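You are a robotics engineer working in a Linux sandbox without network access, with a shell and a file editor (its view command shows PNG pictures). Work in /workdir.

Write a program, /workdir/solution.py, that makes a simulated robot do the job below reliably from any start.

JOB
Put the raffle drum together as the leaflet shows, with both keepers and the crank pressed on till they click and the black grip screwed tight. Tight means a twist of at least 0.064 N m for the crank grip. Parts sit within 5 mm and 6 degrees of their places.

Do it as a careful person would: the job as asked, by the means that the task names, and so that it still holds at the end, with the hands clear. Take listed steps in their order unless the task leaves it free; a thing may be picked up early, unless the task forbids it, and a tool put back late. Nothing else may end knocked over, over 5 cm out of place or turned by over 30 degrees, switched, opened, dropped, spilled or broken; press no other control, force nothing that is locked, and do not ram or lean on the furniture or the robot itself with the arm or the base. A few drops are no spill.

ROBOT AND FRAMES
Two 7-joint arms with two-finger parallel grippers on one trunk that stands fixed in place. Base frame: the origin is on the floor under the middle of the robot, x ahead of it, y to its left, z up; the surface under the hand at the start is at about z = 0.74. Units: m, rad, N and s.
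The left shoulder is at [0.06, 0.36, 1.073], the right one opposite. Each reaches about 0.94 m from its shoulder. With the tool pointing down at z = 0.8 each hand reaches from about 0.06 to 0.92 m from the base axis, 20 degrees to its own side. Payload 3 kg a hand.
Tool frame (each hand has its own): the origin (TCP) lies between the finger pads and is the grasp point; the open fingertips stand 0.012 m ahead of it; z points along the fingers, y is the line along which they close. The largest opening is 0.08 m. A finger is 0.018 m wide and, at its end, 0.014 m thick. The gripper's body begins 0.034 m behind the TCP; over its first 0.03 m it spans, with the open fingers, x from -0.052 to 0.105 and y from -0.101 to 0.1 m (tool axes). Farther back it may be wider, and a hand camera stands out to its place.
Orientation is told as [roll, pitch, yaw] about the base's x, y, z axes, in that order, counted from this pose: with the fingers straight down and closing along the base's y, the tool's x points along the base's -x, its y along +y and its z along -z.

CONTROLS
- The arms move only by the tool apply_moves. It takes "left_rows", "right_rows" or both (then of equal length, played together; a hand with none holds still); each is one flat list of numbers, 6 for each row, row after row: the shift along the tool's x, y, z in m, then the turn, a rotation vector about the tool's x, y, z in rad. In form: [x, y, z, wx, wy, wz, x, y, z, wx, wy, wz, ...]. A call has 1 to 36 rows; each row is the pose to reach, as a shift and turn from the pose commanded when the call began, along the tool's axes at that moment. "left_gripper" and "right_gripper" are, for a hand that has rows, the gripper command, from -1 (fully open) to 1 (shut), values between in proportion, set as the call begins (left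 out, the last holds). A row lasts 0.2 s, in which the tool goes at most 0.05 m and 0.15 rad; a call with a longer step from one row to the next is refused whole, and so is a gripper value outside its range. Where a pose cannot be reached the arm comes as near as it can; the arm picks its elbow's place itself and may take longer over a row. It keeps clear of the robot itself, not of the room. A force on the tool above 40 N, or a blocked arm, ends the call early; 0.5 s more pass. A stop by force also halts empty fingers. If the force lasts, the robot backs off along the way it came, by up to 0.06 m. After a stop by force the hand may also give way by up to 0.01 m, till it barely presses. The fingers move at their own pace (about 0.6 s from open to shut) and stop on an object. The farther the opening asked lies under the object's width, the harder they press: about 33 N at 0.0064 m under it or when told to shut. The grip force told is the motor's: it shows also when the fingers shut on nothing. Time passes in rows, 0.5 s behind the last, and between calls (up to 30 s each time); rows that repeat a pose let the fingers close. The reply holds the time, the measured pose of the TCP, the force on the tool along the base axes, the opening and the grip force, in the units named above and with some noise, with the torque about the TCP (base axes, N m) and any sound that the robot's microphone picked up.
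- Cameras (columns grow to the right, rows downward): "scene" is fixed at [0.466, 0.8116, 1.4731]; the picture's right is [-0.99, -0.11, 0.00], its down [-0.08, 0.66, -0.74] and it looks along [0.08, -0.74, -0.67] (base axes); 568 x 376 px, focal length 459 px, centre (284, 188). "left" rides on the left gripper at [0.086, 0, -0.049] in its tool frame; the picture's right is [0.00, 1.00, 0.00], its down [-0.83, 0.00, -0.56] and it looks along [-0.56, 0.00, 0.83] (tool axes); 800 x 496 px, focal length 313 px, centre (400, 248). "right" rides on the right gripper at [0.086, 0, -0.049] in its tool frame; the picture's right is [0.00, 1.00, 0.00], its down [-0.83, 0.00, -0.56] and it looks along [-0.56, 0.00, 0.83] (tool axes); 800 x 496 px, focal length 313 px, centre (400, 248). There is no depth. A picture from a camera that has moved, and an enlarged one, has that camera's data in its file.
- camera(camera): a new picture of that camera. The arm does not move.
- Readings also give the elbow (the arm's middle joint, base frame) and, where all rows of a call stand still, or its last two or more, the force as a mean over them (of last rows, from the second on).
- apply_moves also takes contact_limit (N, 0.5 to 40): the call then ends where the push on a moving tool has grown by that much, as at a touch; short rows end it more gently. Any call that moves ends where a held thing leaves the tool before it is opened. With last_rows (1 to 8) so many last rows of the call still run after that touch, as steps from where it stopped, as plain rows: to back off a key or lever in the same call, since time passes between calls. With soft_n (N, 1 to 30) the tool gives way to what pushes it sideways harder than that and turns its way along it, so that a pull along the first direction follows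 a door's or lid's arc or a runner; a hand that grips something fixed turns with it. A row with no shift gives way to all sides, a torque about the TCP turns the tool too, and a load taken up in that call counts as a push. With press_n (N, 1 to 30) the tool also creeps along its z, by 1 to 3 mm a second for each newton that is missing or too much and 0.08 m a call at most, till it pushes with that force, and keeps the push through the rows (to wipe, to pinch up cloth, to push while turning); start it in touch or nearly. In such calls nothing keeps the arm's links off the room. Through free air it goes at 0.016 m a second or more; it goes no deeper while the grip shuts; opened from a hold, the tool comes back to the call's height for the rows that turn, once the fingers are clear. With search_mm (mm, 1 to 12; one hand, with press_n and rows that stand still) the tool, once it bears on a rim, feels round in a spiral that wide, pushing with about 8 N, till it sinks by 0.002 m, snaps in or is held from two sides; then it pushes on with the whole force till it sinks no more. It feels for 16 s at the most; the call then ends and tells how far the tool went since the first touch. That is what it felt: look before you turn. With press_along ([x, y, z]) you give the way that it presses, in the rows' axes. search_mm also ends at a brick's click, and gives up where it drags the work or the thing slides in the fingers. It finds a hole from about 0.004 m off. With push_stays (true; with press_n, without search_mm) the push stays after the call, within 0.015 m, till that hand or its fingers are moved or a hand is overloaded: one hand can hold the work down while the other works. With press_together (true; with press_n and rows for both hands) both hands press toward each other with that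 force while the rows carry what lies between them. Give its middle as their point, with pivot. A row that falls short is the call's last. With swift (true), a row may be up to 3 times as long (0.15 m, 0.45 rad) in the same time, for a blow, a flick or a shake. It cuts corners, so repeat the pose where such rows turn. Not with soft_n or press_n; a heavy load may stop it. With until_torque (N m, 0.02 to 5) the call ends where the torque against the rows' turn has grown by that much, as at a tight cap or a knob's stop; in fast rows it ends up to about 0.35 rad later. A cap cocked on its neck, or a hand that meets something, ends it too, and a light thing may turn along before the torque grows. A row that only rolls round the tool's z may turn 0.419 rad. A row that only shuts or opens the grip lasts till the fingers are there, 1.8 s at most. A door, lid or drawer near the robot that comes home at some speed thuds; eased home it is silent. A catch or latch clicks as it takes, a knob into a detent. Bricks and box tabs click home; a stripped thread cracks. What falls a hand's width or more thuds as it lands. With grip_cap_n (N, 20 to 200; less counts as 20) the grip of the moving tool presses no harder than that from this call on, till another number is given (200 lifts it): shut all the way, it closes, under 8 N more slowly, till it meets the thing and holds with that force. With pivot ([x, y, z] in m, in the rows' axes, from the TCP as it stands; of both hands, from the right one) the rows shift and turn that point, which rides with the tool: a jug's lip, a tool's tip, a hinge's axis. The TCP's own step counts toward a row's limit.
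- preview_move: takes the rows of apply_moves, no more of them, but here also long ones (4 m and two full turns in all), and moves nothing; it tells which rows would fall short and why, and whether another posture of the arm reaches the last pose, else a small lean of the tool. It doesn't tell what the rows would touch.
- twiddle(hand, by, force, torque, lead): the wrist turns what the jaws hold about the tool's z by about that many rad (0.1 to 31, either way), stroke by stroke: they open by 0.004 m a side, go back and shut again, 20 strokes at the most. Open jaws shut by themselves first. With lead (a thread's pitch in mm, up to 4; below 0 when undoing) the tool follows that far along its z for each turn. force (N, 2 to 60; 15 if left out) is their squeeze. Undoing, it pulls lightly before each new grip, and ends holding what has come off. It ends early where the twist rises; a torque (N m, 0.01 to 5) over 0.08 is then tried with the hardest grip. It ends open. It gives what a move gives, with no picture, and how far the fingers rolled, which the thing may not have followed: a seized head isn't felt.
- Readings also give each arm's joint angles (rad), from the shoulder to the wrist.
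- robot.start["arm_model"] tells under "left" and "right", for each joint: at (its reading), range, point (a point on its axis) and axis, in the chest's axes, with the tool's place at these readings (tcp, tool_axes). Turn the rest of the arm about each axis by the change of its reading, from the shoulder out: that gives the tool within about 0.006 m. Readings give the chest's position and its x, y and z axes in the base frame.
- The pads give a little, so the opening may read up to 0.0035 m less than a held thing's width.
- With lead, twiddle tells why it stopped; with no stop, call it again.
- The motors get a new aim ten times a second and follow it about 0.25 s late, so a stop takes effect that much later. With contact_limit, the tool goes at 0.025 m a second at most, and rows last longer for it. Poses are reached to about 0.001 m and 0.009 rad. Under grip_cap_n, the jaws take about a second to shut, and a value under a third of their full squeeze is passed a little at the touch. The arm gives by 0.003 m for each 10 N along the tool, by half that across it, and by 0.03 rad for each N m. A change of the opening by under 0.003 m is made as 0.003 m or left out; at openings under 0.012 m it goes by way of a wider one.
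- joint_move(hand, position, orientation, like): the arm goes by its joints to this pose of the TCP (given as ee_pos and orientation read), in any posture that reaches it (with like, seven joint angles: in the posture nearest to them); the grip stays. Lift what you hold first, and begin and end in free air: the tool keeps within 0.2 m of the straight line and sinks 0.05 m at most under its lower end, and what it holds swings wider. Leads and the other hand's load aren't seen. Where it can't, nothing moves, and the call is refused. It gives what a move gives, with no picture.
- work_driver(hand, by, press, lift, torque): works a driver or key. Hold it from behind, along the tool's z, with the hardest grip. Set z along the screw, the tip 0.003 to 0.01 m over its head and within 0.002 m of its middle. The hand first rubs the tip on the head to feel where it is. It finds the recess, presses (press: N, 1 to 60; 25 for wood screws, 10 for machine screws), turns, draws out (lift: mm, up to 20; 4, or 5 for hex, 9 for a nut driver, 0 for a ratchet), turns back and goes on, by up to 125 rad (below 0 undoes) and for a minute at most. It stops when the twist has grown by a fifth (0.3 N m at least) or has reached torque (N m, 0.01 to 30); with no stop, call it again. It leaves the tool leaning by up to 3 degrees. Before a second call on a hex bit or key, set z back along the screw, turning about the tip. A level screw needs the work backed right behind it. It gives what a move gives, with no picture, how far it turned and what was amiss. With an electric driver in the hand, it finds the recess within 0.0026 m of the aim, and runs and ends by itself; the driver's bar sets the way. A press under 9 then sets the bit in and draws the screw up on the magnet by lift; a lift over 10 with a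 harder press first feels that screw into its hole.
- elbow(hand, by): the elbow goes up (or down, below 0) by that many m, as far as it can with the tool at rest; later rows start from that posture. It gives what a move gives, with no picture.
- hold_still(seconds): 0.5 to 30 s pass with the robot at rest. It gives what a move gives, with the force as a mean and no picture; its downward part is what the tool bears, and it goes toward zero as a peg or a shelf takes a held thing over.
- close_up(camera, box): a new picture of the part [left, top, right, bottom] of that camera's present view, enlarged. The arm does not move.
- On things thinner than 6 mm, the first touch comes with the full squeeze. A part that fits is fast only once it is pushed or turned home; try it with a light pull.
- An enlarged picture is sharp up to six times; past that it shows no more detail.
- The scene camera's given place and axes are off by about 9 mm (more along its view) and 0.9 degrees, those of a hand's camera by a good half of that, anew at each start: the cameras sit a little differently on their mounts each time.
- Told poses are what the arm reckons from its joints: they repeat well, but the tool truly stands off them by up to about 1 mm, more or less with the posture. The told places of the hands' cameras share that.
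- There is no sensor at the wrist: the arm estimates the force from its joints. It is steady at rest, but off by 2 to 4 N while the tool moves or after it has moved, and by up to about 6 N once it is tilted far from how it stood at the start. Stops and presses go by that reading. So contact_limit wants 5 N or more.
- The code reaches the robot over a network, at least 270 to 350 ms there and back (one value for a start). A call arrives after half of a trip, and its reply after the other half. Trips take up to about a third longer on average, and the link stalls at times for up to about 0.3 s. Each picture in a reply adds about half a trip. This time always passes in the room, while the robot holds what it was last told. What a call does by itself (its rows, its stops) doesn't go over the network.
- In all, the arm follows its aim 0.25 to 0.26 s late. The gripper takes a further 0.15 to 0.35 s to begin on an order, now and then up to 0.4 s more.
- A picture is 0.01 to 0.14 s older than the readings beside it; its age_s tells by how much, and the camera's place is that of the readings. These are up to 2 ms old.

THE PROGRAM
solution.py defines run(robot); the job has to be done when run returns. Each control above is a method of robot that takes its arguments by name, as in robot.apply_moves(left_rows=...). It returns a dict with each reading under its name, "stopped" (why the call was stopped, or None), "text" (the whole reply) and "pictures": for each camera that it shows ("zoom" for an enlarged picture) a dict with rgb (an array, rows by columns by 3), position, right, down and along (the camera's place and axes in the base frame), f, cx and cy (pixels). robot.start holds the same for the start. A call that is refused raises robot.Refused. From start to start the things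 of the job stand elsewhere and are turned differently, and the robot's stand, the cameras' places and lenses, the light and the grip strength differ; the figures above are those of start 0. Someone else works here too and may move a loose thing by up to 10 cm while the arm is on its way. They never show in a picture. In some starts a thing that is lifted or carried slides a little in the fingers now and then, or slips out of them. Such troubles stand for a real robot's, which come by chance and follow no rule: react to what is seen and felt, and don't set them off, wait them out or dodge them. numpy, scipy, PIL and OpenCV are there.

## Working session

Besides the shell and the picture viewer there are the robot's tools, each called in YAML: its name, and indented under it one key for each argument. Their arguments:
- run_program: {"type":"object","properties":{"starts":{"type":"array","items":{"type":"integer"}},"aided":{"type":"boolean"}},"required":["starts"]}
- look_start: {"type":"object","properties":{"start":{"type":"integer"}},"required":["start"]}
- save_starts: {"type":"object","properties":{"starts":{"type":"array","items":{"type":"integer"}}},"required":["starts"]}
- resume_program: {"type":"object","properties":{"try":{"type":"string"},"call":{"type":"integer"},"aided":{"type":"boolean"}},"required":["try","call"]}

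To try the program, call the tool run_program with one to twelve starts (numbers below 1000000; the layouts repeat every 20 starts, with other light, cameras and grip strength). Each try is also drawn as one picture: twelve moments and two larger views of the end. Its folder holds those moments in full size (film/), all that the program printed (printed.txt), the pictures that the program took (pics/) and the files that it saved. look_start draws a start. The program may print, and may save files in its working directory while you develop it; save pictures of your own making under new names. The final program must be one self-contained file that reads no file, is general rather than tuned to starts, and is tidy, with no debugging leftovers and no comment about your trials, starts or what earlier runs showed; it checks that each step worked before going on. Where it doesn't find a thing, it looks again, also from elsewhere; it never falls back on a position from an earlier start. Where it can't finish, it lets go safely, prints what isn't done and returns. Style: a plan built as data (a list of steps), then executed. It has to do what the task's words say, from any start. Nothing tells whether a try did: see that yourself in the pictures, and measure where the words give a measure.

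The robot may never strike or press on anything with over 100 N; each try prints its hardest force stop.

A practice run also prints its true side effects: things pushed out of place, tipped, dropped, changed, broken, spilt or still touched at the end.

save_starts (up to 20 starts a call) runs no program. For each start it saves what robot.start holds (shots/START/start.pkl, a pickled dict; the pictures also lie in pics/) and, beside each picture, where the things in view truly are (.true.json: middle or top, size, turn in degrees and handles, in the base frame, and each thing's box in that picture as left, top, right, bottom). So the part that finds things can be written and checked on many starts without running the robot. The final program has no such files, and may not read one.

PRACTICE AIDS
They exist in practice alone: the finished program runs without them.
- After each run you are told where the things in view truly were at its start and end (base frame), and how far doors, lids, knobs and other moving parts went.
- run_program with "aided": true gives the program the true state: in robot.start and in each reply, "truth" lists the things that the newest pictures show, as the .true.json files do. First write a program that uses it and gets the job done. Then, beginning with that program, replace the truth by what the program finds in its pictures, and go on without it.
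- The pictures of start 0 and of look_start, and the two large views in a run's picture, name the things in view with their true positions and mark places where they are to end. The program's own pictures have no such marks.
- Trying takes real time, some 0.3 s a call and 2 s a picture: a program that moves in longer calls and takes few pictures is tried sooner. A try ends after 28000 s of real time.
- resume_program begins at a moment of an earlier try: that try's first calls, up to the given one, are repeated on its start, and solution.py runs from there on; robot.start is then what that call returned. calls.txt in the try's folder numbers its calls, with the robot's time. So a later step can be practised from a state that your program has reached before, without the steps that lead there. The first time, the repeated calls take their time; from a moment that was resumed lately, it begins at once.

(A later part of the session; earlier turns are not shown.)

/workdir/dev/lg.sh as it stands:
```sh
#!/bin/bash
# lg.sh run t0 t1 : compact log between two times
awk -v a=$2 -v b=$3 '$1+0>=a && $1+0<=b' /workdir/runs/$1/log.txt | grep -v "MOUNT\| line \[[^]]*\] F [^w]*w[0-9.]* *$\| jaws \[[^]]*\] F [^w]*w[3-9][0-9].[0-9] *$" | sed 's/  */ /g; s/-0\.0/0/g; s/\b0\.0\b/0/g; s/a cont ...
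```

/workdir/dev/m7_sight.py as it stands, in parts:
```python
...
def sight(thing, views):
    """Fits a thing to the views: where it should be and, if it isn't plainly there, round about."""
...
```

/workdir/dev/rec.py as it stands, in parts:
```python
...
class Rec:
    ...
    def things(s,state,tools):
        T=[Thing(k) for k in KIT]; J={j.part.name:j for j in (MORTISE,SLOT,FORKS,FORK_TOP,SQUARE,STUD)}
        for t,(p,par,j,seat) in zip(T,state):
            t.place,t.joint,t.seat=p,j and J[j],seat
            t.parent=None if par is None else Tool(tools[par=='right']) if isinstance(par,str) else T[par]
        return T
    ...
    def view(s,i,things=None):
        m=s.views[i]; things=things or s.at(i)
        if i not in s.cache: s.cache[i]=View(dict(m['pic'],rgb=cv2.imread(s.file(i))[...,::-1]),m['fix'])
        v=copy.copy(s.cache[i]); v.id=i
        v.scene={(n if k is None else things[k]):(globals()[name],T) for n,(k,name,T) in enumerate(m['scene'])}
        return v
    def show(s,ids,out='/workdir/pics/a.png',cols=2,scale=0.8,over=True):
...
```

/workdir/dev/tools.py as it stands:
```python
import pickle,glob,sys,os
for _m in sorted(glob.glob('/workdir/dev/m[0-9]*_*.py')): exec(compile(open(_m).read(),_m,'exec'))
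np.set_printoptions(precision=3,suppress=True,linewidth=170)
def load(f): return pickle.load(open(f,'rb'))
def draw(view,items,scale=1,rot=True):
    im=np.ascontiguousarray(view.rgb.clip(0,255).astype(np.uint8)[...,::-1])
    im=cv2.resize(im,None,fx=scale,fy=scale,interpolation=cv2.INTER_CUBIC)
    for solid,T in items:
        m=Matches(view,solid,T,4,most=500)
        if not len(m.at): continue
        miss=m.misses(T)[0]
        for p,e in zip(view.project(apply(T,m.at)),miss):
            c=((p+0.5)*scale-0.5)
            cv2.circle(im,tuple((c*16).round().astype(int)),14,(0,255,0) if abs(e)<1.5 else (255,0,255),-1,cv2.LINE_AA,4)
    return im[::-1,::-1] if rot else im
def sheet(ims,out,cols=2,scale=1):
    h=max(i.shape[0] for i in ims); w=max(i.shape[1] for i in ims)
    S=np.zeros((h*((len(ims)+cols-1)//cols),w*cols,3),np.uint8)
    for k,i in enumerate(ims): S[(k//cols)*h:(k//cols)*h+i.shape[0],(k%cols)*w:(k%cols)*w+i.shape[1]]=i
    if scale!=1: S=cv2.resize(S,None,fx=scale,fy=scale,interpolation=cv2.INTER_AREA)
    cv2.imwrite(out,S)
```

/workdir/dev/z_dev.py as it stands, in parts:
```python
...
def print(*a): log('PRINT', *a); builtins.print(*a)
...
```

```bash
cd /workdir && W=120 dev/lg.sh 027_start75 217 262 | cut -c1-100; W=120 dev/lg.sh 027_start65 440 475| cut -c1-100;  W=120 dev/lg.sh 027_start67 274 302| cut -c1-100
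```

```text
 217.3 SEAT sign left g[0] c0.4 at[0.693, 0.075, 0.757]
 223.1 load sign 22 0.98 0.98 [0.8 0 -0.5 | 0 0.7 0] vs grasp [0.9 0 -0.6 | 0 0.7 0] SLID2
 223.1 sight base [22] 1.00/0.30 [-0.2 0.1 0 | 0 0 -0.1] 
 223.1 height 59.9
 227.3 . l touch [0.3 -0.2 0.2 | 0.1 -0.1 0.1] F [0.9, 0.6, -0.3] w5.9 
 227.3 load sign 23 0.96 0.96 [-0.1 0 0 | -0.1 0 0] vs grasp [0.9 0 -0.6 | 0 0.7 0] 
 227.3 sight base [22, 23] 0.94/0.30 [0.1 0.1 0.2 | 0 0 0.1] 
 227.3 height 16.6
 230.0 . l touch [-0.1 -0.3 -0.2 | 0.1 -0.1 0.1] F [0.6, 0, 0.5] w5.9 
 232.9 . l touch [-0.1 0.2 -12.1 | 0.2 -0.2 0.2] F [-0.6, 1.0, 1.3] w5.9 stopped in row 6 (left hand
 232.9 height 9.1
 236.7 . l touch [0.6 -0.1 -12.6 | -0.2 0.1 -0.3] F [0.5, 0.8, -0.6] w5.9 stopped in row 4 (left han
 236.7 height 9.6
 240.5 . l touch [-1.0 0.1 -11.9 | 0.2 -0.1 0.2] F [-0.4, 0.7, -0.4] w5.9 stopped in row 5 (left han
 240.5 height 8.9
 244.4 . l touch [-0.2 -0.9 -11.2 | -0.2 0.3 -0.3] F [0.5, 1.0, 0.1] w5.9 stopped in row 5 (left han
 244.4 height 8.2
 248.6 . l touch [-0.1 0.6 -11.3 | 0 -0.4 0.1] F [-0.8, 1.6, -0.1] w5.9 stopped in row 6 (left hand)
 248.6 height 8.3
 252.5 . l touch [0 -0.7 -12.4 | -0.1 0.3 0.1] F [0, 0.2, -1.1] w5.9 stopped in row 6 (left hand): t
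 252.5 height 9.4
 257.2 . l touch [0.1 1.0 -5.2 | 0.3 0 0.1] F [-0.1, 1.3, 0.9] w5.9 stopped in row 9 (left hand): th
 257.2 height 2.2
 259.0 . l jaws [0 0 0.1 | 0 0 0] F [-0.3, 1.3, 0.4] w21.9 
 261.0 sight base [24] 0.87/0.20 [0 0 0 | 0 0 0.1] 
 261.0 sight sign [24] 0.98/0.92 [0.3 -0.1 0.4 | 0.1 0.6 0.1] seat[0.3 -0.1 0.4 | 0.1 0.6 0.1]
 261.0 BRING drum drum
 261.0 PICK drum left g[2] c0.4 at[0.61, 0.264, 0.796]
 261.0 TAKE drum left g[2] c0.4 at[0.61, 0.264, 0.796]
 446.1 load sign 52 0.96 0.99 [-1.0 0 0.1 | -0.2 1.4 -0.1] vs grasp [-1.0 0 -0.1 | -0.2 1.4 -0.1] SL
 446.1 sight base [52] 1.00/0.43 [0.5 -0.3 0.5 | 0 0 0.4] 
 446.1 height 58.4
 450.6 . r touch [0.1 -0.1 0.8 | 0 0 -0.1] F [2.0, 2.5, 1.1] w5.9 
 450.6 load sign 53 0.98 0.98 [-0.1 0 0 | 0 0 0] vs grasp [-1.0 0 -0.1 | -0.2 1.4 -0.1] 
 450.6 sight base [52, 53] 0.94/0.43 [-0.2 -0.1 0.1 | 0 0 0.2] 
 450.6 height 16.1
 453.5 . r touch [0 -0.5 0.2 | 0 0 -0.2] F [1.0, 2.3, 1.1] w5.9 
 456.4 . r touch [0 -0.1 -12.9 | 0.1 0.2 -0.2] F [0.6, 0.7, 1.7] w5.9 stopped in row 4 (right hand):
 456.4 height 9.9
 460.5 . r touch [-0.2 0.4 -11.0 | -0.2 -0.1 0.1] F [2.6, 1.0, -1.3] w5.9 stopped in row 6 (right ha
 460.5 height 8.0
 464.5 . r touch [-0.9 -0.4 -12.8 | -0.1 0.1 0.4] F [0.9, 0.3, 1.6] w5.9 stopped in row 5 (right han
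 464.5 height 9.8
 469.8 . r touch [-0.1 -0.1 -4.5 | 0.4 0.1 -0.2] F [1.6, 0.8, 1.7] w5.9 stopped in row 10 (right han
 469.8 height 1.5
 471.2 . r jaws [0 0.1 0.1 | 0 -0.1 0] F [1.4, 0.7, 1.1] w21.9 
 473.3 sight base [54] 0.95/0.21 [-0.2 -0.1 -0.1 | 0 0 0] 
 473.3 sight sign [54] 1.00/0.55 [-0.2 -0.2 0.2 | -0.2 0.4 0.2] seat[-0.2 -0.2 0.2 | -0.2 0.4 0.2]
 473.3 BRING drum drum
 473.3 PICK drum left g[0] c0.6 at[0.622, 0.235, 0.796]
 274.2 SEAT sign left g[0] c0.3 at[0.6, 0.052, 0.759]
 279.2 load sign 32 0.98 0.98 [0.6 0 -0.3 | 0.1 0.3 0.1] vs grasp [0.3 0 0.1 | 0.1 0.3 0.1] SLID2
 279.2 sight base [32] 0.99/0.34 [1.3 -1.7 -0.6 | 0 0 -0.2] 
 279.2 height 59.0
 283.6 . l touch [0 0.4 0.2 | -0.2 0.1 -0.1] F [-0.5, -0.7, -0.5] w5.9 
 283.6 load sign 33 0.96 0.96 [0 0 0 | 0 0 0] vs grasp [0.3 0 0.1 | 0.1 0.4 0.1] 
 283.6 sight base [32, 33] 0.98/0.32 [-0.2 0.1 -0.2 | 0 0 0] 
 283.6 height 17.0
 286.4 . l touch [0.1 0.2 -0.4 | -0.3 0.1 -0.1] F [-1.2, -0.5, -0.2] w5.9 
 289.5 . l touch [0.3 0.2 -11.2 | -0.2 -0.1 -0.3] F [-2.2, 0, -0.5] w5.9 stopped in row 6 (left hand
 289.5 height 8.2
 293.5 . l touch [-0.6 0.1 -13.0 | 0.2 0 0.3] F [-1.3, -1.0, 0.1] w5.9 stopped in row 5 (left hand):
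 293.5 height 10.0
 298.4 . l touch [-0.1 0.3 -4.8 | 0.1 0.2 0.1] F [-1.2, -1.6, 1.4] w5.9 stopped in row 10 (left hand
 298.4 height 1.8
 299.6 . l jaws [0 0 0 | 0 0 0] F [-1.1, -1.5, 0.9] w21.8 
 301.6 sight base [34] 0.99/0.20 [0 0 -0.2 | 0 0 -0.1] 
 301.6 sight sign [34] 0.99/0.92 [-0.2 0 0.3 | 0.2 0 0] seat[-0.2 0 0.3 | 0.2 0 0]
 301.6 BRING drum drum
 301.6 PICK drum left g[2] c0.3 at[0.52, 0.366, 0.794]
 301.6 TAKE drum left g[2] c0.3 at[0.52, 0.366, 0.794]
```

```bash
cd /workdir && cat dev/t_off.py; W=150 dev/lg.sh 027_start68 40 125 | grep -v "sight \(leaf\|drum\|sign\|crank\|grip\|keeper\)" | head -40
```

```text
# offline Bench from a dev run's record: b,P,R=bench_at('026_start45', view id or None for the end)
import sys; _a=sys.argv; sys.argv=['x']
exec(open('/workdir/dev/t_plan.py').read())
exec(open('/workdir/dev/rec.py').read().split("if __name__")[0].split('\n',2)[2]); sys.argv=_a
def bench_at(name,n=None):
    R=Rec(name); s=int(name.split('start')[1]); st=load(f'/workdir/shots/{s%20}/start.pkl'); arms=[FA(None,k,st) for k in ('left','right')]
    b=Bench(arms,K); b.top=TableTop.__new__(TableTop); b.top.__dict__=R.top
    for a in arms: a.put(a.parked)
    for t,(p,par,j,seat) in zip(b.things,R.end if n is None else R.views[n]['state']):
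        t.place=p; t.parent=None if par is None else arms[par=='right'] if isinstance(par,str) else b.things[par]
        if j: t.joint=JOINT_OF[t.kind]; t.seat=min(t.joint.seats,key=lambda S:gap(S,seat)[0])
        if isinstance(par,str):
            g=min(t.kind.grasps,key=lambda g:np.dot(gap(g.G,inv(p)),(30,1))); t.parent.load=t; t.parent.grasp=g if gap(g.G,inv(p))[0]<4*MM and gap(g.G,inv(p))[1]<5*DEG else replace(g,G=inv(p)); t.parent.put(t.parent.q,g.width)
    return b,Planner(b),R
 54.6 sight post [4] 0.92/0.96 [0.1 -1.6 1.8 | 0.1 0 0] 
 60.1 . r touch [0.6 -0.5 -9.8 | -0.2 0 0.1] F [-0.7, -1.2, 0.7] w61.9 stopped in row 14 (right hand): the force on the tool changed by as mu 
 60.1 PRINT Setback while trying to stand both posts in the base: the fingers met something on the way to the post.
 60.1 SURVEY
 92.4 sight base [5, 7, 9, 11] 1.00/1.00 [0.1 0.1 -0.2 | 0 0 0] 
 92.4 sight post [5, 7, 9, 11] 0.92/1.00 [0 0 0.2 | 0 0 0] 
 92.4 sight post [5, 7, 9, 11] 0.23/1.00 [-0.3 -4.2 3.9 | -4.8 0 0] 
 92.4 on_a_seat post 0.37 False
 92.4 search post [0.714, -0.182, 0.747] True
 124.0 examine post [13, 14, 15, 16] ([0.714, -0.182, 0.746], [1.0, 0, 0])
 124.0 MAKE_ROOM post
 124.0 PRINT Setback while trying to stand both posts in the base: found no way to move the base.
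 124.0 SURVEY
```

```bash
cd /workdir && export OMP_NUM_THREADS=1 OPENBLAS_NUM_THREADS=1 && python3 - <<'E'
exec(open('dev/rec.py').read())
R=Rec('027_start68'); a=R.show([4,16],out=None); 
R=Rec('027_start67'); print([(i,v['arm'],round(v['pic']['f'])) for i,v in enumerate(R.views)][60:80]); a+=R.show([66,72],out=None,over=False)
sheet(a,'pics/a.png',2,0.8)
E
W=150 dev/lg.sh 027_start67 350 365; W=150 dev/lg.sh 027_start67 505 1000 | grep -v "sight\| \. " | head -60
```

```text
[(60, 'left', 1215), (61, 'left', 313), (62, 'left', 576), (63, 'left', 313), (64, 'left', 475), (65, 'right', 313), (66, 'right', 568), (67, 'right', 313), (68, 'right', 465), (69, 'left', 1612), (70, 'left', 1451), (71, 'right', 1601), (72, 'right', 1437), (73, 'left', 1139), (74, 'left', 585), (75, 'left', 313), (76, 'left', 578), (77, 'left', 313), (78, 'left', 477), (79, 'right', 313)]
 351.7 sight keeper [40] 1.00/1.00 [-1.4 1.9 -0.9 | 0 0 0.2] 
 357.2 . l touch [0 -0.1 0 | -0.1 0.3 0.2] F [0.3, -0.5, 0.5] w49.6 
 357.2 sight keeper [40, 41] 0.52/1.00 [0 0 -0.1 | 0 0 0.2] 
 359.9 . l touch [-0.1 0.2 -0.4 | 0.2 -0.1 0] F [0.6, -0.5, -0.3] w49.6 
 361.6 . l jaws [0.2 0 -0.4 | 0.2 -0.1 0] F [0.7, -0.4, -0.3] w0.0 
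 361.6 PRINT Setback while trying to press both keepers on till they click: the fingers didn't close squarely on the keeper.
 361.6 SURVEY
 511.8 SEAT keeper left g[0] c0.6 at[0.5, 004, 0.88]
 518.0 PRINT Setback while trying to press both keepers on till they click: the keeper slipped out of the fingers.
 518.0 SURVEY
 549.6 roll [303.0, -124.0, -389.0, -614.0, -225.0, -327.0]
 549.6 on_a_seat keeper 0.39 False
 549.6 search keeper [0.562, 0.26, 0.74] True
 578.4 examine keeper [69, 70, 71, 72] ([0.562, 0.26, 0.74], [0, 0, 1.0])
 578.4 MAKE_ROOM keeper
 578.4 TAKE post left g[] c-9.1 at[0.5, 004, 0.767]
 618.4 SURVEY
 651.3 roll [379.0, -124.0, -346.0, -600.0, -299.0, -295.0]
 651.3 MAKE_ROOM keeper
 651.3 TAKE post left g[] c-4.1 at[0.501, 028, 0.767]
 679.8 SURVEY
 710.2 roll [435.0, -109.0, -171.0, -542.0, -320.0, -326.0]
 710.2 MAKE_ROOM keeper
 710.2 TAKE post left g[] c-9.1 at[0.514, 035, 0.768]
 737.7 SURVEY
 769.2 roll [282.0, -220.0, -315.0, -608.0, -318.0, -325.0]
 769.2 MAKE_ROOM keeper
 769.2 TAKE post left g[] c-4.1 at[0.514, 059, 0.768]
 794.5 SURVEY
 825.4 roll [282.0, -107.0, -374.0, -572.0, -257.0, -303.0]
 825.4 MAKE_ROOM keeper
 825.4 TAKE post left g[] c-4.1 at[0.498, 053, 0.767]
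 852.3 SURVEY
 880.5 roll [374.0, -203.0, -369.0, -629.0, -340.0, -259.0]
 880.5 PRINT Setback while trying to press both keepers on till they click: found no way to bring the keeper to its place.
 880.5 SURVEY
 908.6 roll [371.0, -228.0, -368.0, -603.0, -326.0, -276.0]
 908.6 MAKE_ROOM keeper
 908.6 TAKE post left g[] c-4.1 at[0.513, 061, 0.768]
 934.9 SURVEY
 967.2 roll [260.0, -107.0, -418.0, -548.0, -322.0, -240.0]
 967.2 BRING keeper keeper
 967.2 PICK keeper left g[0] c4.3 at[0.562, 0.26, 0.74]
 967.2 TAKE keeper left g[0] c4.3 at[0.562, 0.26, 0.74]
 988.2 SEAT keeper left g[0] c4.5 at[0.498, 055, 0.881]
 992.1 load keeper 143 0.65 0.90 [0.2 0 1.4 | 0.4 1.4 0.8] vs grasp [0.3 0 1.5 | 0.4 1.4 0.8] SLID2
 992.1 height 59.3
 996.4 load keeper 144 0.88 0.88 [-0.1 -0.1 0 | 0.2 0 0.3] vs grasp [0.3 -0.1 1.5 | 0.6 1.4 1.0] 
 996.4 height 19.0
```

View /workdir/pics/a.png

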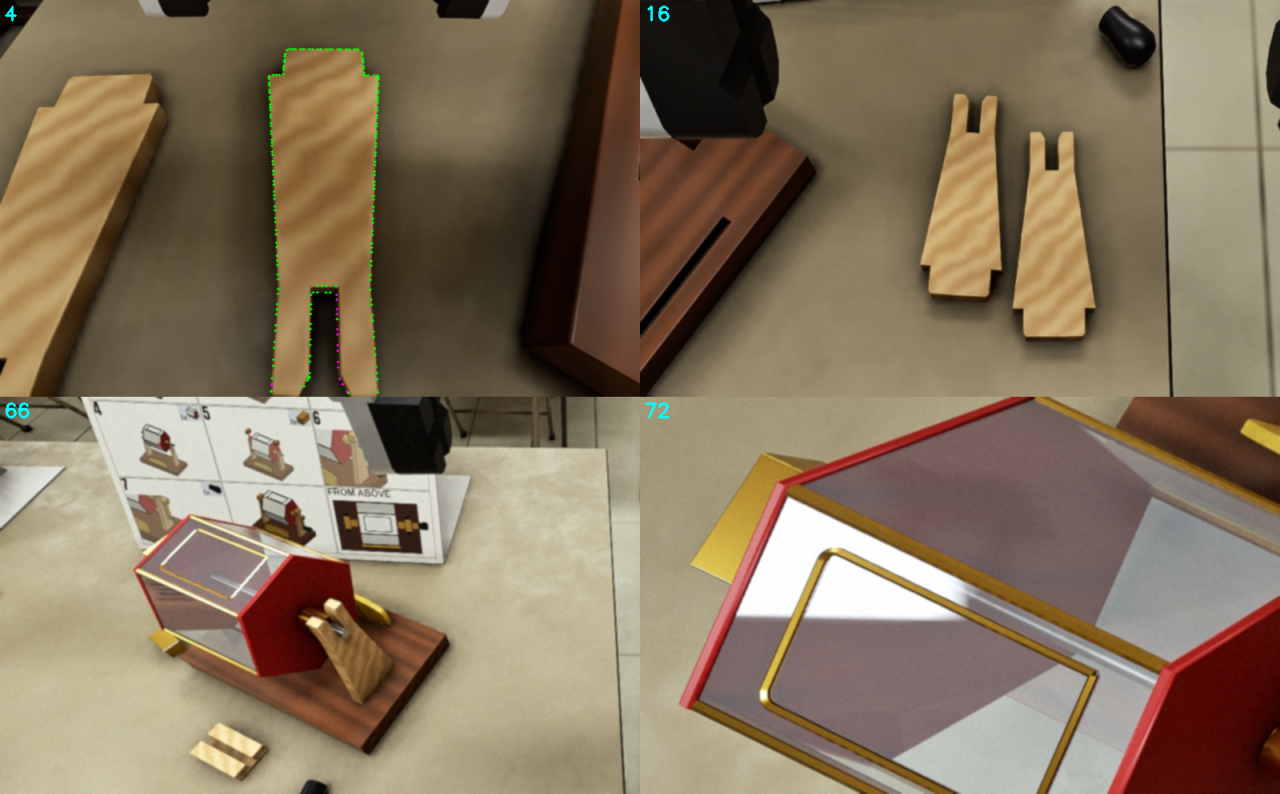

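```bash
cd /workdir
cat dev/m5_find.py; cat dev/t_plan.py dev/pl.sh
```

```text
# ---------------------------------------------------------------- finding things on the table

TABLE = 0.741
AREA = np.array([(0.18, -0.7), (1.15, 0.7)])


class Overhead:
    """Views redrawn as seen from above, at any height over the table."""

    def __init__(self, views, cell, area=AREA):
        self.views, self.cell, self.origin = views, cell, area[0]
        self.grid = np.dstack(np.meshgrid(*(np.arange(a, b, cell) for a, b in area.T), indexing="ij"))
        self.shape = self.grid.shape[:2]
        self.masks = [np.where(v.covered(v.screens, 2), 0, 255).astype(np.uint8) for v in views]
        self.fields = {}

    def pictures(self, height):
        """Each view's picture at that height, and where it is valid."""
        for view, mask in zip(self.views, self.masks):
            to_camera = (inv(view.camera) @ pose((*self.origin, TABLE + height)))[:3]
            lens = np.array([(view.f, 0, view.middle[0]), (0, view.f, view.middle[1]), Z])
            H = lens @ to_camera[:, (1, 0, 3)] * (self.cell, self.cell, 1)
            rgb, valid = (cv2.warpPerspective(image, H, self.shape[::-1],
                                              flags=cv2.INTER_LINEAR | cv2.WARP_INVERSE_MAP)
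                          for image in (view.rgb, mask))
            yield rgb, cv2.erode(valid, np.ones((5, 5))) > 250

    def field(self, height):
        """The direction of the edges (as a doubled angle), strong where all views agree on it."""
        level = round(height / self.cell)
        if level not in self.fields:
            total, count = np.zeros((2, *self.shape), np.float32), np.zeros(self.shape, np.float32)
            for rgb, valid in self.pictures(level * self.cell):
                xx, yy, xy = gradient_products(rgb, 0.8)
                total += np.array([yy - xx, -2 * xy]) * (valid / (xx + yy + 0.03))
                count += valid
            self.fields[level] = total / np.maximum(count, 0.6 * len(self.views))
        return self.fields[level]

    def near_tone(self, tone, height):
        """The cells near which a third of the views or more show that tone."""
        points = np.dstack([self.grid, np.full(self.shape, TABLE + height)])
        votes = sum(cv2.remap(cv2.blur(v.tones[tone].astype(np.float32), (11, 11)),
                              v.project(points).astype(np.float32), None, cv2.INTER_NEAREST) > 0.1
                    for v in self.views)
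        return votes >= len(self.views) / 4

    def candidates(self, kind, rest, count):
        """The poses in which a thing resting that way lines up best with the edges."""
        at, along, _ = kind.solid.seen_edges(apply(inv(rest), 5 * Z))
        at, along = apply(rest, at), along @ rest[:3, :3].T
        chosen = spread(at, 60)
        at, angles = at[chosen], heading(along[chosen].T)
        middle = (at[:, :2].min(0) + at[:, :2].max(0)) / 2
        flat = (at[:, :2] - middle) / self.cell
        rim = int(np.linalg.norm(flat, axis=1).max()) + 2
        fields = {z: np.pad(self.field(z * self.cell), ((0, 0), (rim, rim), (rim, rim)))
                  for z in set(np.round(at[:, 2] / self.cell))}
        best, best_yaw = np.zeros((2, *self.shape), np.float32)
        for yaw in np.linspace(0, 2 * np.pi, 2 * rim + 8, endpoint=False):
            score = np.zeros(self.shape, np.float32)
            cells = np.round(flat @ turns(2, yaw)[:2, :2].T).astype(int) + rim
            for (i, j), z, angle in zip(cells, np.round(at[:, 2] / self.cell), 2 * (angles + yaw)):
                for plane, weight in zip(fields[z], (np.cos(angle), np.sin(angle))):
                    cv2.scaleAdd(plane[i:i + self.shape[0], j:j + self.shape[1]], weight / len(at), score, score)
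            best_yaw[score > best] = yaw
            best = np.maximum(best, score)
        if kind.tone:
            best *= self.near_tone(kind.tone, apply(rest, kind.solid.centre)[2])
        peaks = np.argwhere((best > 0.15) & (best == cv2.dilate(best, np.ones((7, 7)))))
        peaks = sorted(map(tuple, peaks), key=lambda p: -best[p])[:count]
        return [(best[p], pose((*self.grid[p], TABLE), Z * best_yaw[p]) @ pose((*-middle, 0)) @ rest) for p in peaks]


def gradient_products(rgb, blur):
    dx, dy = (cv2.Sobel(np.sqrt(rgb + 10), -1, *order, scale=1 / 8) for order in ((0, 1), (1, 0)))
    return [cv2.GaussianBlur(cv2.transform(a * b, np.ones((1, 3))), (0, 0), blur)
            for a, b in ((dx, dx), (dy, dy), (dx, dy))]


def tone_match(kind, T, views):
    """How well the thing's colour fills its outline and stops there, in the better half of the views."""
    matches = []
    for view in views:
        free = ~view.covered(view.screens, 1)
        inner, near, far = (view.covered([(kind.solid, T)], grow) & free for grow in (0, 2, 6))
        if inner.sum() > 30:
            tone = view.tones[kind.tone]
            matches.append(tone[inner].mean() - 2 * tone[far & ~near].sum() / max((far & ~near).sum(), 1))
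    return np.mean(sorted(matches)[len(matches) // 2:]) if matches else 0.0


def fit_lying(solid, T, views, reach=5 * MM):
    return fit(solid, T, views, (10, 10, 0.6, 0.05, 0.05, 8), pose(apply(T, solid.centre)), reach)


def end_for_end(solid, T):
    middle = pose(apply(T, solid.centre * (solid is not DRUM)))
    return middle @ spin(Z, np.pi) @ inv(middle) @ T


def right_way_round(kind, T, views):
    """Decides between a lying thing's pose and the same turned end for end; tells whether that is beyond doubt."""
    ways = [T, end_for_end(kind.solid, T)]
    if kind is DRUMS:
        marks = [evidence(SQUARE_END, way, views, [(DRUM, way)]) for way in ways]
        return ways[np.argmax(marks)], np.ptp(marks) > 60
    found, turned = (fit_lying(kind.solid, way, views) for way in ways)
    return turned.T if turned.score > found.score + 0.03 else T, True


def sightings(kind, overhead, taken, rests):
    """Where a thing of that kind may lie outside the solids `taken`, with the merit of each sighting, best first."""
    found = []
    for rest in rests:
        free = ((score, T) for score, T in overhead.candidates(kind, rest, 30)
                if all(clearance(kind.solid, T, *body, 0) > -4 * MM for body in taken))
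        for score, T in itertools.islice(free, 5 if kind.tone else 2):
            best = fit_lying(kind.solid, T, overhead.views, max(2 * overhead.cell, 5 * MM))
            best.score += score + (tone_match(kind, best.T, overhead.views) if kind.tone else 0)
            found.append(best)
    return sorted(found, reverse=True)


def any_rest(kind):
    """A part's ways to lie: on the table, on the sign's rest or the like, or on the base."""
    return [pose(height * Z) @ rest for height in (0, 0.013, 0.026) for rest in kind.rests]


def search(kind, views, taken):
    """The likeliest pose of a thing of that kind (or None), and whether that is beyond doubt."""
    overhead = Overhead(views, (4 if kind.solid.radius > 0.1 else 2.5) * MM)
    found = sightings(kind, overhead, taken, kind.rests[:1])
    if found and found[0].score > kind.merit:
        return right_way_round(kind, found[0].T, views)
    found = sightings(kind, overhead, taken, any_rest(kind)) if kind.grasps else []
    return found[0].T if found and found[0].score > 0.6 * kind.merit else None, False


def examine(kind, T, views):
    """The pose, lying or leaning, that enlarged views show for a part near T; None if they don't show one."""
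    solid, middle = kind.solid, apply(T, kind.solid.centre)[:2]
    overhead = Overhead(views, solid.radius / 30, np.array([middle - 2.2 * solid.radius, middle + 2.2 * solid.radius]))
    lying = [found.T for found in sightings(kind, overhead, [], any_rest(kind))[:10]]
    lying += [fit_lying(solid, end_for_end(solid, T), views).T for T in lying]
    leaning = [fit(solid, T, views, (5, 5, 5, 10, 10, 10), pose(apply(T, solid.centre)), 6 * MM).T for T in lying]
    merits = [evidence(solid, T, views) * weight for poses, weight in ((lying, 1.2), (leaning, 1)) for T in poses]
    best = (lying + leaning)[np.argmax(merits)]
    if max(merits) > 0:
        return right_way_round(kind, best, views)[0] if kind is DRUMS else best


class TableTop:
    """Where the table is bare (or bears only the kit), and where other things lie on it."""

    CELL = 4 * MM
    CLUTTER = 0.022

    def __init__(self, views, kit):
        fine = Overhead(views, self.CELL / 2)
        rough, seen = np.zeros((2, *fine.grid[::2, ::2].shape[:2]), int)
        for rgb, valid in fine.pictures(0):
            detail = np.sqrt(cv2.GaussianBlur(rgb, (0, 0), 0.6)) - np.sqrt(cv2.GaussianBlur(rgb, (0, 0), 1.5))
            valid = ~grown(~valid, 2)
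            rough += grown(valid & (np.linalg.norm(detail, axis=2) > 0.2), 2)[::2, ::2]
            seen += valid[::2, ::2]
        self.grid = fine.grid[::2, ::2]
        smooth = np.where(seen > 0, rough < seen.clip(max=2), self.footprint(kit, 0.05)) | self.footprint(kit, 0.008)
        _, patches = cv2.connectedComponents((~grown(~smooth, 3)).astype(np.uint8))
        self.bare = ~grown(~grown(np.isin(patches, patches[self.footprint(kit)]) & (patches > 0), 7), 4)
        rows, columns = (np.flatnonzero(count > 0.35 * count.max()) for count in map(self.bare.sum, (1, 0)))
        top = np.zeros_like(self.bare)
        top[rows[0]:rows[-1], columns[0]:columns[-1]] = True
        self.front = self.grid[rows[0], 0, 0]
        self.clutter = top & grown(~grown(self.bare, 5), 2)

    def cells(self, points):
        cells = np.round((np.asarray(points)[..., :2] - AREA[0]) / self.CELL).astype(int)
        return cells.clip(0, np.array(self.grid.shape[:2]) - 1)

    def footprint(self, bodies, margin=0.0):
        mask = np.zeros(self.grid.shape[:2], np.uint8)
        for solid, T in bodies:
            cells = self.cells(apply(T, solid.corners))[:, ::-1]
            cv2.fillConvexPoly(mask, cv2.convexHull(cells.astype(np.int32)), 1)
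        return grown(mask, round(margin / self.CELL))

    def space(self, bodies):
        """For each cell, the distance to the nearest of the bodies, other things or the table's edge."""
        return cv2.distanceTransform((self.bare & ~self.footprint(bodies)).astype(np.uint8), cv2.DIST_L2, 5) * self.CELL

    def height(self, points):
        """How high the points are over the table and the other things on it."""
        return points[:, 2] - TABLE - self.CLUTTER * self.clutter[tuple(self.cells(points).T)]


def grown(mask, cells):
    disc = cv2.getStructuringElement(cv2.MORPH_ELLIPSE, (2 * cells + 1,) * 2)
    return cv2.dilate(mask.astype(np.uint8), disc) > 0
# planning-only walk through the job on surveyed layouts
exec(open('/workdir/dev/tools.py').read())
import time
cv2.setNumThreads(1)
K=[LEAFLETS,BASES,DRUMS,POSTS,POSTS,SIGNS,RESTS,CRANKS,GRIPS,KEEPERS,KEEPERS]
class FA(Arm):
    @property
    def T(s): return s.kin.tool(s.q)
    def put(s,q,w=None):
        s.readings[s.name+'_joint angles']=q
        if w is not None: s.readings[s.name+'_width']=w
def mk(s):
    st=load(f'/workdir/shots/{s%20}/start.pkl'); arms=[FA(None,n,st) for n in ('left','right')]
    b=Bench(arms,K); Ts,top=load(f'/workdir/dev/data/w{20+s%20}.pk')
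    for t,T in zip(b.things,Ts): t.place=pose(MM*Z)@T
    b.top=TableTop.__new__(TableTop); b.top.__dict__=top; b.top.bare=~grown(~grown(b.top.bare,4),4)
    for a in arms: a.put(a.parked)
    if s>=20:
        rng=np.random.default_rng(s)
        for t in b.things:
            if t.kind in (LEAFLETS,SIGNS,RESTS): continue
            for _ in range(60):
                c=pose(apply(t.T,t.kind.solid.centre)); a=rng.uniform(-np.pi,np.pi)*(1 if t.kind not in (POSTS,DRUMS) or s>=1000 else 0.1)
                T=pose((*rng.uniform(-0.06,0.06,2),0))@c@spin(Z,a)@inv(c)@t.T
                if b.top.space([o.body for o in b.things if o is not t])[b.top.footprint([(t.kind.solid,T)])].min()>0.018: t.place=T; break
    return b
def desc(m,kind): return '%s:%s%d(%.1f)'%(m.action[:4],m.arm.name[0].upper(),kind.grasps.index(m.grasp),m.cost)
def walk(s,ways=True):
    b=mk(s); P=Planner(b); out=[]; base=b.the(BASES); t00=time.time()
    def go(a,q,w):
        if ways:
            try:
                a.put(a.q,w); n=len(P.way(a,q))
                if n>3: out.append('way%d'%n)
            except Setback: out.append('NOWAY')
        a.put(q,w)
    def do(t,r,joint):
        for m in r:
            a=m.arm; o=b.other(a); out.append(desc(m,t.kind))
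            if m.action!='hand_over': go(o,o.parked,None)
            if m.action=='pick': go(a,m.back,m.grasp.opening); a.put(m.lifted,m.grasp.width)
            elif m.action=='hand_over':
                go(o,m.detail.at,None); go(a,m.back,m.grasp.opening); a.put(m.at,m.grasp.width); o.put(m.detail.back,m.detail.grasp.opening); o.load=o.grasp=None
            else: go(a,m.lifted,None); a.put(m.back,m.grasp.opening); a.load=a.grasp=None; t.parent=None; t.place=m.T
            if m.action in('pick','hand_over'): t.parent=a; t.place=inv(m.grasp.G); a.load=t; a.grasp=m.grasp
            if m.action=='seat': _,t.parent,t.seat=m.detail; t.place=t.seat; t.joint=joint
    blockers=P.in_the_way
    def aside(ts,zone):
        for t in ts:
            r=P.route(t,None,zone); out.append('ASIDE '+t.kind.name)
            if not r: out.append('FAIL'); continue
            do(t,r,None)
    ghost=[(j.part.solid,base.T@S) for j in (MORTISE,SLOT,FORKS) for S in j.seats]
    aside([t for t in blockers(ghost) if t.kind is not POSTS],ghost)
    for joint in (MORTISE,MORTISE,SLOT,FORKS,FORK_TOP,FORK_TOP,SQUARE,STUD):
        t0=time.time(); out.append('|'+joint.part.name)
        for _ in range(4):
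            if P.ready(joint): break
            movable=[t for t in b.lying() if t.kind is not SIGNS]
            while (path:=P.base_path(joint,movable)):
                zone=[(BASE,T) for T in path[1:]]+[(j.part.solid,path[-1]@S) for j in (MORTISE,SLOT,FORKS) for S in j.seats]
                stuck=[t for t in blockers(zone) if t in movable and not P.route(t,None,zone)]
                if not stuck: break
                movable=[t for t in movable if t not in stuck]
            if not path: out.append('FAIL NOPATH'); break
            out.append('SHIFT %s>%s n%d'%(*['(%.2f,%.2f,%.0f)'%(*T[:2,3],heading(T[:3,0])/DEG) for T in (path[0],path[-1])],len(path)-1))
            aside([t for t in blockers(zone) if t in movable],zone)
            m=P.drag(path)
            if not m: out.append('FAIL NODRAG'); break
            out.append('drag%s%d'%(m.arm.name[0],len(m.detail[1]))); base.T=m.detail[1][-1]
            for a in b.arms: a.put(a.parked)
        if joint is STUD:
            c=b.the(CRANKS); m=cheapest(P.turning(a,c.T,np.pi,P.obstacles(c,*b.lying())) for a in b.arms)
            if not m: out.append('FAIL NOTURN'); break
            out.append('turn(%.1f)'%m.cost)
            zone=[x for T in rolling(c.T@m.grasp.G,-m.detail) for x in gripper(T,0.03)]; aside(blockers(zone),zone)
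            d=b.the(DRUMS); d.place=d.place@spin(X,np.pi)
        x=P.part_for(joint); x=x and (x,P.route(x,joint)); dt=time.time()-t0
        if not x: out.append('FAIL'); break
        do(*x,joint)
        if dt>5: out.append('[%.0fs]'%dt)
    if os.environ.get("BRIEF"):
        out=[o for o in out if o[0].isupper() or o[0] in '|[' or o[:3]=='put' or float((o.split('(')+['0)'])[1][:-1])>2]
    print(s,' '.join(out),'%.0fs'%(time.time()-t00),flush=True)
    return b
if len(sys.argv)>1 and sys.argv[1].isdigit():
    for s in map(int,sys.argv[1:]): walk(s,not os.environ.get('NOWAYS'))
def plot(b,res=0.002):
    im=np.zeros((*b.top.bare.shape,3),np.uint8); im[b.top.bare]=(90,110,90); im[b.top.clutter]=(60,60,140)
    im=cv2.resize(im,None,fx=2,fy=2,interpolation=cv2.INTER_NEAREST)
    for t in b.placed():
        for p in t.kind.solid.pieces:
            c=((apply(t.T,p.corners)[:,:2]-AREA[0])/0.002)[:,::-1].astype(np.int32)
            cv2.polylines(im,[cv2.convexHull(c)],True,(0,255,255) if t.joint else (255,255,255))
    return im[:420,120:640][::-1,::-1]
#!/bin/bash
export OMP_NUM_THREADS=1 OPENBLAS_NUM_THREADS=1 BRIEF=1; cd /workdir
echo "$@" | xargs -n 1 -P 2 timeout 200 python3 dev/t_plan.py 2>&1 | sort -n | sed 's/|post/|P/g;s/|sign/|S/;s/|drum/|D/;s/|keeper/|K/g;s/|crank/|C/;s/|grip/|G/'
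```

```bash
cd /workdir && export OMP_NUM_THREADS=1 OPENBLAS_NUM_THREADS=1 && cat > dev/t_near.py <<'E'
exec(open('/workdir/dev/rec.py').read())
from collections import defaultdict
out=defaultdict(list)
for run in sys.argv[1:]:
  for dd in sorted(glob.glob('/workdir/runs/'+run)):
    R=Rec(os.path.basename(dd))
    for kind,k,vs,st,P,sc in R.rec:
        if kind!='sight' or len(vs)!=2: continue
        i=vs[1]
        if any(isinstance(x[1],str) and x[1]==R.views[i]['arm'] for x in st): continue
        T=R.things(st,R.views[i]['tools']); v=R.view(i,T); t=T[k]
        f=sight(t,[v]); out[t.kind.name,'hand' if isinstance(st[k][1],str) else 'mounted' if t.joint else 'lying'].append((round(f.score,2),round(f.share,2),dd[-2:],i))
    R.cache.clear()
for k,v in out.items(): print(k,len(v),sorted(v)[:4],'minshare',min(x[1] for x in v))
E
python3 dev/t_near.py '027_start*' > /tmp/a.txt & python3 dev/t_near.py '026_start*' > /tmp/b.txt; wait; cat /tmp/a.txt /tmp/b.txt; python3 dev/rec.py 027_start67 164 165 166 168
```

```text
('post', 'lying') 24 [(0.84, 1.0, '67', 5), (0.87, 1.0, '69', 13), (0.89, 1.0, '64', 5), (0.9, 1.0, '75', 13)] minshare 0.65
('post', 'hand') 22 [(0.77, 0.46, '77', 8), (0.78, 0.51, '77', 16), (0.84, 0.57, '65', 8), (0.84, 0.57, '65', 40)] minshare 0.46
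('sign', 'lying') 12 [(0.92, 0.76, '74', 21), (0.94, 0.77, '73', 24), (0.94, 1.0, '69', 21), (0.95, 0.93, '78', 21)] minshare 0.66
('drum', 'lying') 12 [(0.84, 0.71, '75', 26), (0.85, 0.7, '76', 40), (0.88, 0.71, '67', 36), (0.89, 0.7, '74', 26)] minshare 0.68
('keeper', 'lying') 25 [(0.12, 1.0, '67', 41), (0.87, 1.0, '73', 5), (0.89, 1.0, '73', 34), (0.95, 1.0, '73', 42)] minshare 1.0
('base', 'lying') 23 [(0.0, 0.0, '67', 74), (0.0, 0.0, '67', 84), (0.0, 0.0, '67', 94), (0.0, 0.0, '67', 104)] minshare 0.0
('post', 'mounted') 38 [(0.0, 0.0, '67', 74), (0.0, 0.0, '67', 84), (0.0, 0.0, '67', 94), (0.0, 0.0, '67', 104)] minshare 0.0
('sign', 'hand') 2 [(0.85, 0.97, '65', 48), (0.95, 0.88, '65', 51)] minshare 0.88
('crank', 'lying') 5 [(0.84, 1.0, '67', 147), (0.85, 1.0, '73', 55), (0.86, 0.85, '78', 75), (0.88, 0.89, '77', 49)] minshare 0.85
('leaflet', 'lying') 15 [(0.79, 0.45, '67', 151), (0.81, 0.44, '67', 156), (0.81, 0.44, '67', 161), (0.82, 0.55, '77', 63)] minshare 0.31
('drum', 'mounted') 15 [(0.77, 0.91, '70', 54), (0.77, 0.91, '70', 59), (0.78, 0.88, '67', 162), (0.78, 0.91, '70', 64)] minshare 0.87
('sign', 'mounted') 15 [(0.0, 0.05, '78', 80), (0.0, 0.05, '78', 85), (0.0, 0.05, '78', 90), (0.91, 0.08, '77', 59)] minshare 0.05
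('sign rest', 'lying') 15 [(0.89, 1.0, '73', 59), (0.92, 1.0, '73', 69), (0.92, 1.0, '77', 58), (0.92, 1.0, '77', 63)] minshare 0.74
('grip', 'lying') 15 [(0.71, 0.25, '70', 63), (0.75, 0.45, '70', 58), (0.77, 0.3, '70', 53), (0.8, 1.0, '67', 151)] minshare 0.25
('keeper', 'mounted') 30 [(0.86, 1.0, '67', 162), (0.87, 1.0, '67', 157), (0.87, 1.0, '78', 80), (0.87, 1.0, '78', 85)] minshare 0.31
('post', 'lying') 19 [(0.9, 1.0, '44', 23), (0.91, 1.0, '47', 5), (0.92, 1.0, '44', 9), (0.92, 1.0, '44', 31)] minshare 0.87
('post', 'hand') 16 [(0.73, 0.54, '52', 19), (0.76, 0.54, '47', 8), (0.78, 0.55, '47', 16), (0.81, 0.48, '45', 17)] minshare 0.48
('sign', 'lying') 7 [(0.83, 0.64, '45', 22), (0.96, 1.0, '42', 21), (0.98, 0.77, '41', 38), (0.98, 0.77, '43', 35)] minshare 0.64
('drum', 'lying') 8 [(0.87, 0.69, '44', 44), (0.87, 0.71, '42', 26), (0.91, 0.69, '51', 29), (0.94, 0.68, '45', 47)] minshare 0.68
('keeper', 'lying') 14 [(0.98, 1.0, '41', 54), (0.98, 1.0, '43', 50), (0.98, 1.0, '52', 34), (0.99, 1.0, '41', 49)] minshare 1.0
('crank', 'lying') 9 [(0.77, 1.0, '42', 52), (0.77, 1.0, '51', 53), (0.79, 0.83, '51', 5), (0.85, 1.0, '52', 79)] minshare 0.6
('base', 'lying') 31 [(0.0, 0.0, '41', 106), (0.0, 0.0, '41', 108), (0.0, 0.0, '42', 75), (0.0, 0.0, '43', 84)] minshare 0.0
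('drum', 'mounted') 27 [(0.0, 0.0, '41', 106), (0.0, 0.0, '43', 116), (0.0, 0.0, '52', 103), (0.82, 0.32, '52', 105)] minshare 0.0
('grip', 'lying') 7 [(0.62, 1.0, '41', 83), (0.77, 1.0, '52', 89), (0.83, 1.0, '41', 78), (0.91, 1.0, '42', 62)] minshare 1.0
('crank', 'mounted') 17 [(0.73, 0.12, '41', 106), (0.77, 1.0, '43', 84), (0.82, 0.96, '43', 71), (0.84, 0.1, '43', 118)] minshare 0.08
('grip', 'hand') 4 [(0.75, 0.43, '41', 86), (0.88, 0.54, '52', 92), (0.95, 0.81, '43', 76), (0.96, 0.84, '42', 65)] minshare 0.43
('leaflet', 'lying') 3 [(0.84, 0.51, '43', 80), (0.87, 0.53, '41', 97), (0.88, 0.53, '41', 89)] minshare 0.51
('post', 'mounted') 10 [(0.0, 0.0, '41', 90), (0.0, 0.0, '41', 98), (0.0, 0.0, '43', 81), (0.0, 0.0, '45', 85)] minshare 0.0
('sign', 'mounted') 3 [(0.9, 0.19, '41', 98), (0.9, 0.2, '41', 90), (0.97, 0.56, '43', 81)] minshare 0.19
('sign rest', 'lying') 3 [(0.87, 1.0, '43', 80), (0.95, 1.0, '41', 89), (0.95, 1.0, '41', 97)] minshare 1.0
('keeper', 'mounted') 6 [(0.83, 1.0, '43', 81), (0.95, 1.0, '41', 90), (0.96, 0.56, '41', 98), (0.96, 1.0, '41', 98)] minshare 0.38
('grip', 'mounted') 4 [(0.87, 1.0, '41', 106), (0.89, 0.91, '43', 116), (0.91, 1.0, '42', 73), (0.91, 1.0, '52', 103)] minshare 0.91
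('sign', 'hand') 2 [(0.95, 0.36, '45', 25), (0.96, 0.9, '45', 28)] minshare 0.36
```

View /workdir/pics/a.png

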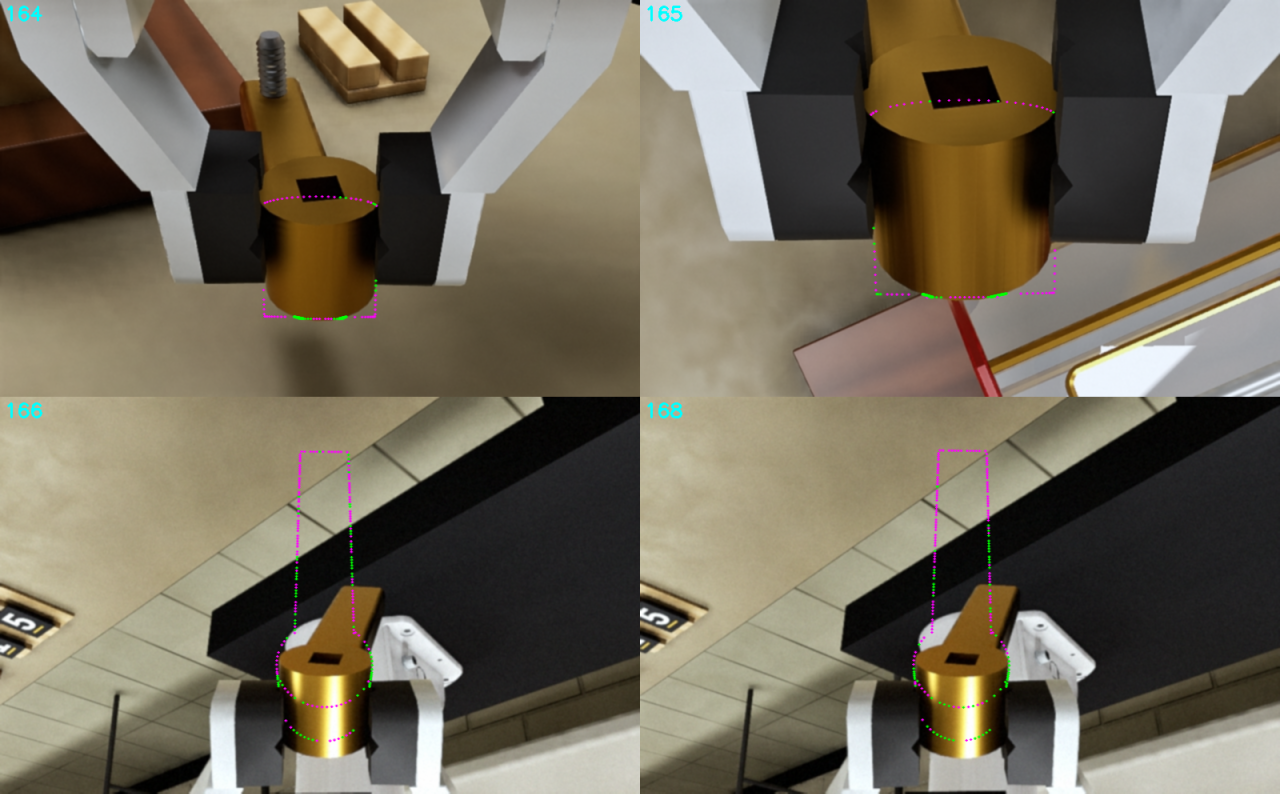

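```bash
cd /workdir && export OMP_NUM_THREADS=1 OPENBLAS_NUM_THREADS=1 && W=150 dev/lg.sh 027_start64 258 460 | grep -v "sight \(leaf\|base\|post\|sign\|crank\|grip\|keeper\)" | cut -c1-135 | head -60; python3 dev/rec.py 027_start64 27 28 29 30 32 33
```

```text
 260.3 . l touch [-0.1 0.5 -0.2 | 0 0 0] F [0.3, -0.7, -0.6] w46.1 
 260.3 sight drum [25, 26] 0.89/0.89 [0 -0.1 0 | 0 0 0] 
 261.9 . l touch [0.1 0.5 -0.3 | 0 0 -0.1] F [0.4, -0.7, -0.7] w46.1 
 263.5 . l jaws [0 0.6 -0.3 | 0 0 -0.1] F [0.1, -0.7, -0.4] w21.6 
 266.2 SEAT drum left g[0] c1.1 at[0.725, 0.042, 0.866]
 270.8 load drum 27 0.20 0.95 [1.7 0.7 6.4 | 5.9 57.9 -6.7] vs grasp [2.0 0.6 6.6 | 5.9 57.9 -6.7] SLID256
 270.8 BRING drum drum () 5
 270.8 SEAT drum left g[] c1.8 at[0.725, 0.042, 0.866]
 291.9 load drum 28 0.33 0.70 [1.4 -0.1 2.8 | -0.1 23.3 -0.6] vs grasp [1.4 -0.1 2.8 | -0.1 23.3 -0.6] SLID64
 291.9 BRING drum drum () 4
 291.9 HAND_OVER drum right g[2] c0.9 at[0.614, 0, 0.94]
 303.4 load drum 29 0.22 0.25 [0 -1.5 -2.0 | -0.3 -1.0 1.6] vs grasp [0 -1.5 -2.0 | -0.3 -1.0 1.6] SLID256
 303.4 load drum 30 0.20 0.26 [0.5 -0.7 -3.0 | 0.1 -1.3 1.6] vs grasp [0.5 -0.7 -3.0 | 0.1 -1.3 1.6] SLID256
 303.4 SET_DOWN left
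 347.1 . l touch [-0.6 0 -0.1 | 0.2 0.2 0.1] F [-0.7, -0.9, -1.5] w21.6 
 354.7 . l touch [-0.7 -0.4 -16.6 | 0.3 0.3 0.1] F [0, 0.6, -1.3] w21.4 stopped in row 34 (left hand): the force on the tool changed by
 358.1 PRINT Setback while trying to lay the drum in the forks: the drum was held amiss and has been put down.
 358.1 SURVEY
 387.8 on_a_seat drum 0.33 False
 387.8 search drum [0.603, 0.329, 0.796] True
 414.2 examine drum [39, 40, 41, 42] ([0.598, 0.326, 0.802], [0, 01, 1.0])
 414.2 BRING drum drum
 414.2 PICK drum left g[0] c0.4 at[0.598, 0.326, 0.802]
 414.2 TAKE drum left g[0] c0.4 at[0.598, 0.326, 0.802]
 429.9 sight drum [43] 0.89/0.92 [-7.5 -1.8 -5.6 | 0 0 -0.5] 
 436.1 . l touch [-0.2 -0.9 0.5 | 0 -0.1 -0.2] F [-0.2, -1.4, 0.4] w46.3 
 436.1 sight drum [43, 44] 0.89/0.91 [0 0.1 -0.1 | 0 0 -0.1] 
 437.8 . l touch [-0.1 -1.2 0 | 0 -0.1 -0.3] F [-0.1, -1.3, 0.4] w46.3 
 439.7 . l jaws [-0.3 -0.3 0 | 0.3 -0.1 0.1] F [-0.5, -1.9, 0.5] w21.6 
 442.1 SEAT drum left g[0] c1.1 at[0.718, 0.039, 0.868]
 450.3 load drum 45 0.13 0.95 [-0.4 -0.2 1.9 | -3.0 20.9 1.7] vs grasp [-0.1 -0.2 1.8 | -3.0 20.9 1.7] SLID64
 450.3 BRING drum drum () 5
 450.3 SEAT drum left g[] c1.3 at[0.718, 0.039, 0.868]
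 460.0 load drum 46 0.93 0.93 [0 0 0 | -0.1 0.1 0.1] vs grasp [0 0 0 | -0.1 0.1 0.1] 
 460.0 height 124.3
```

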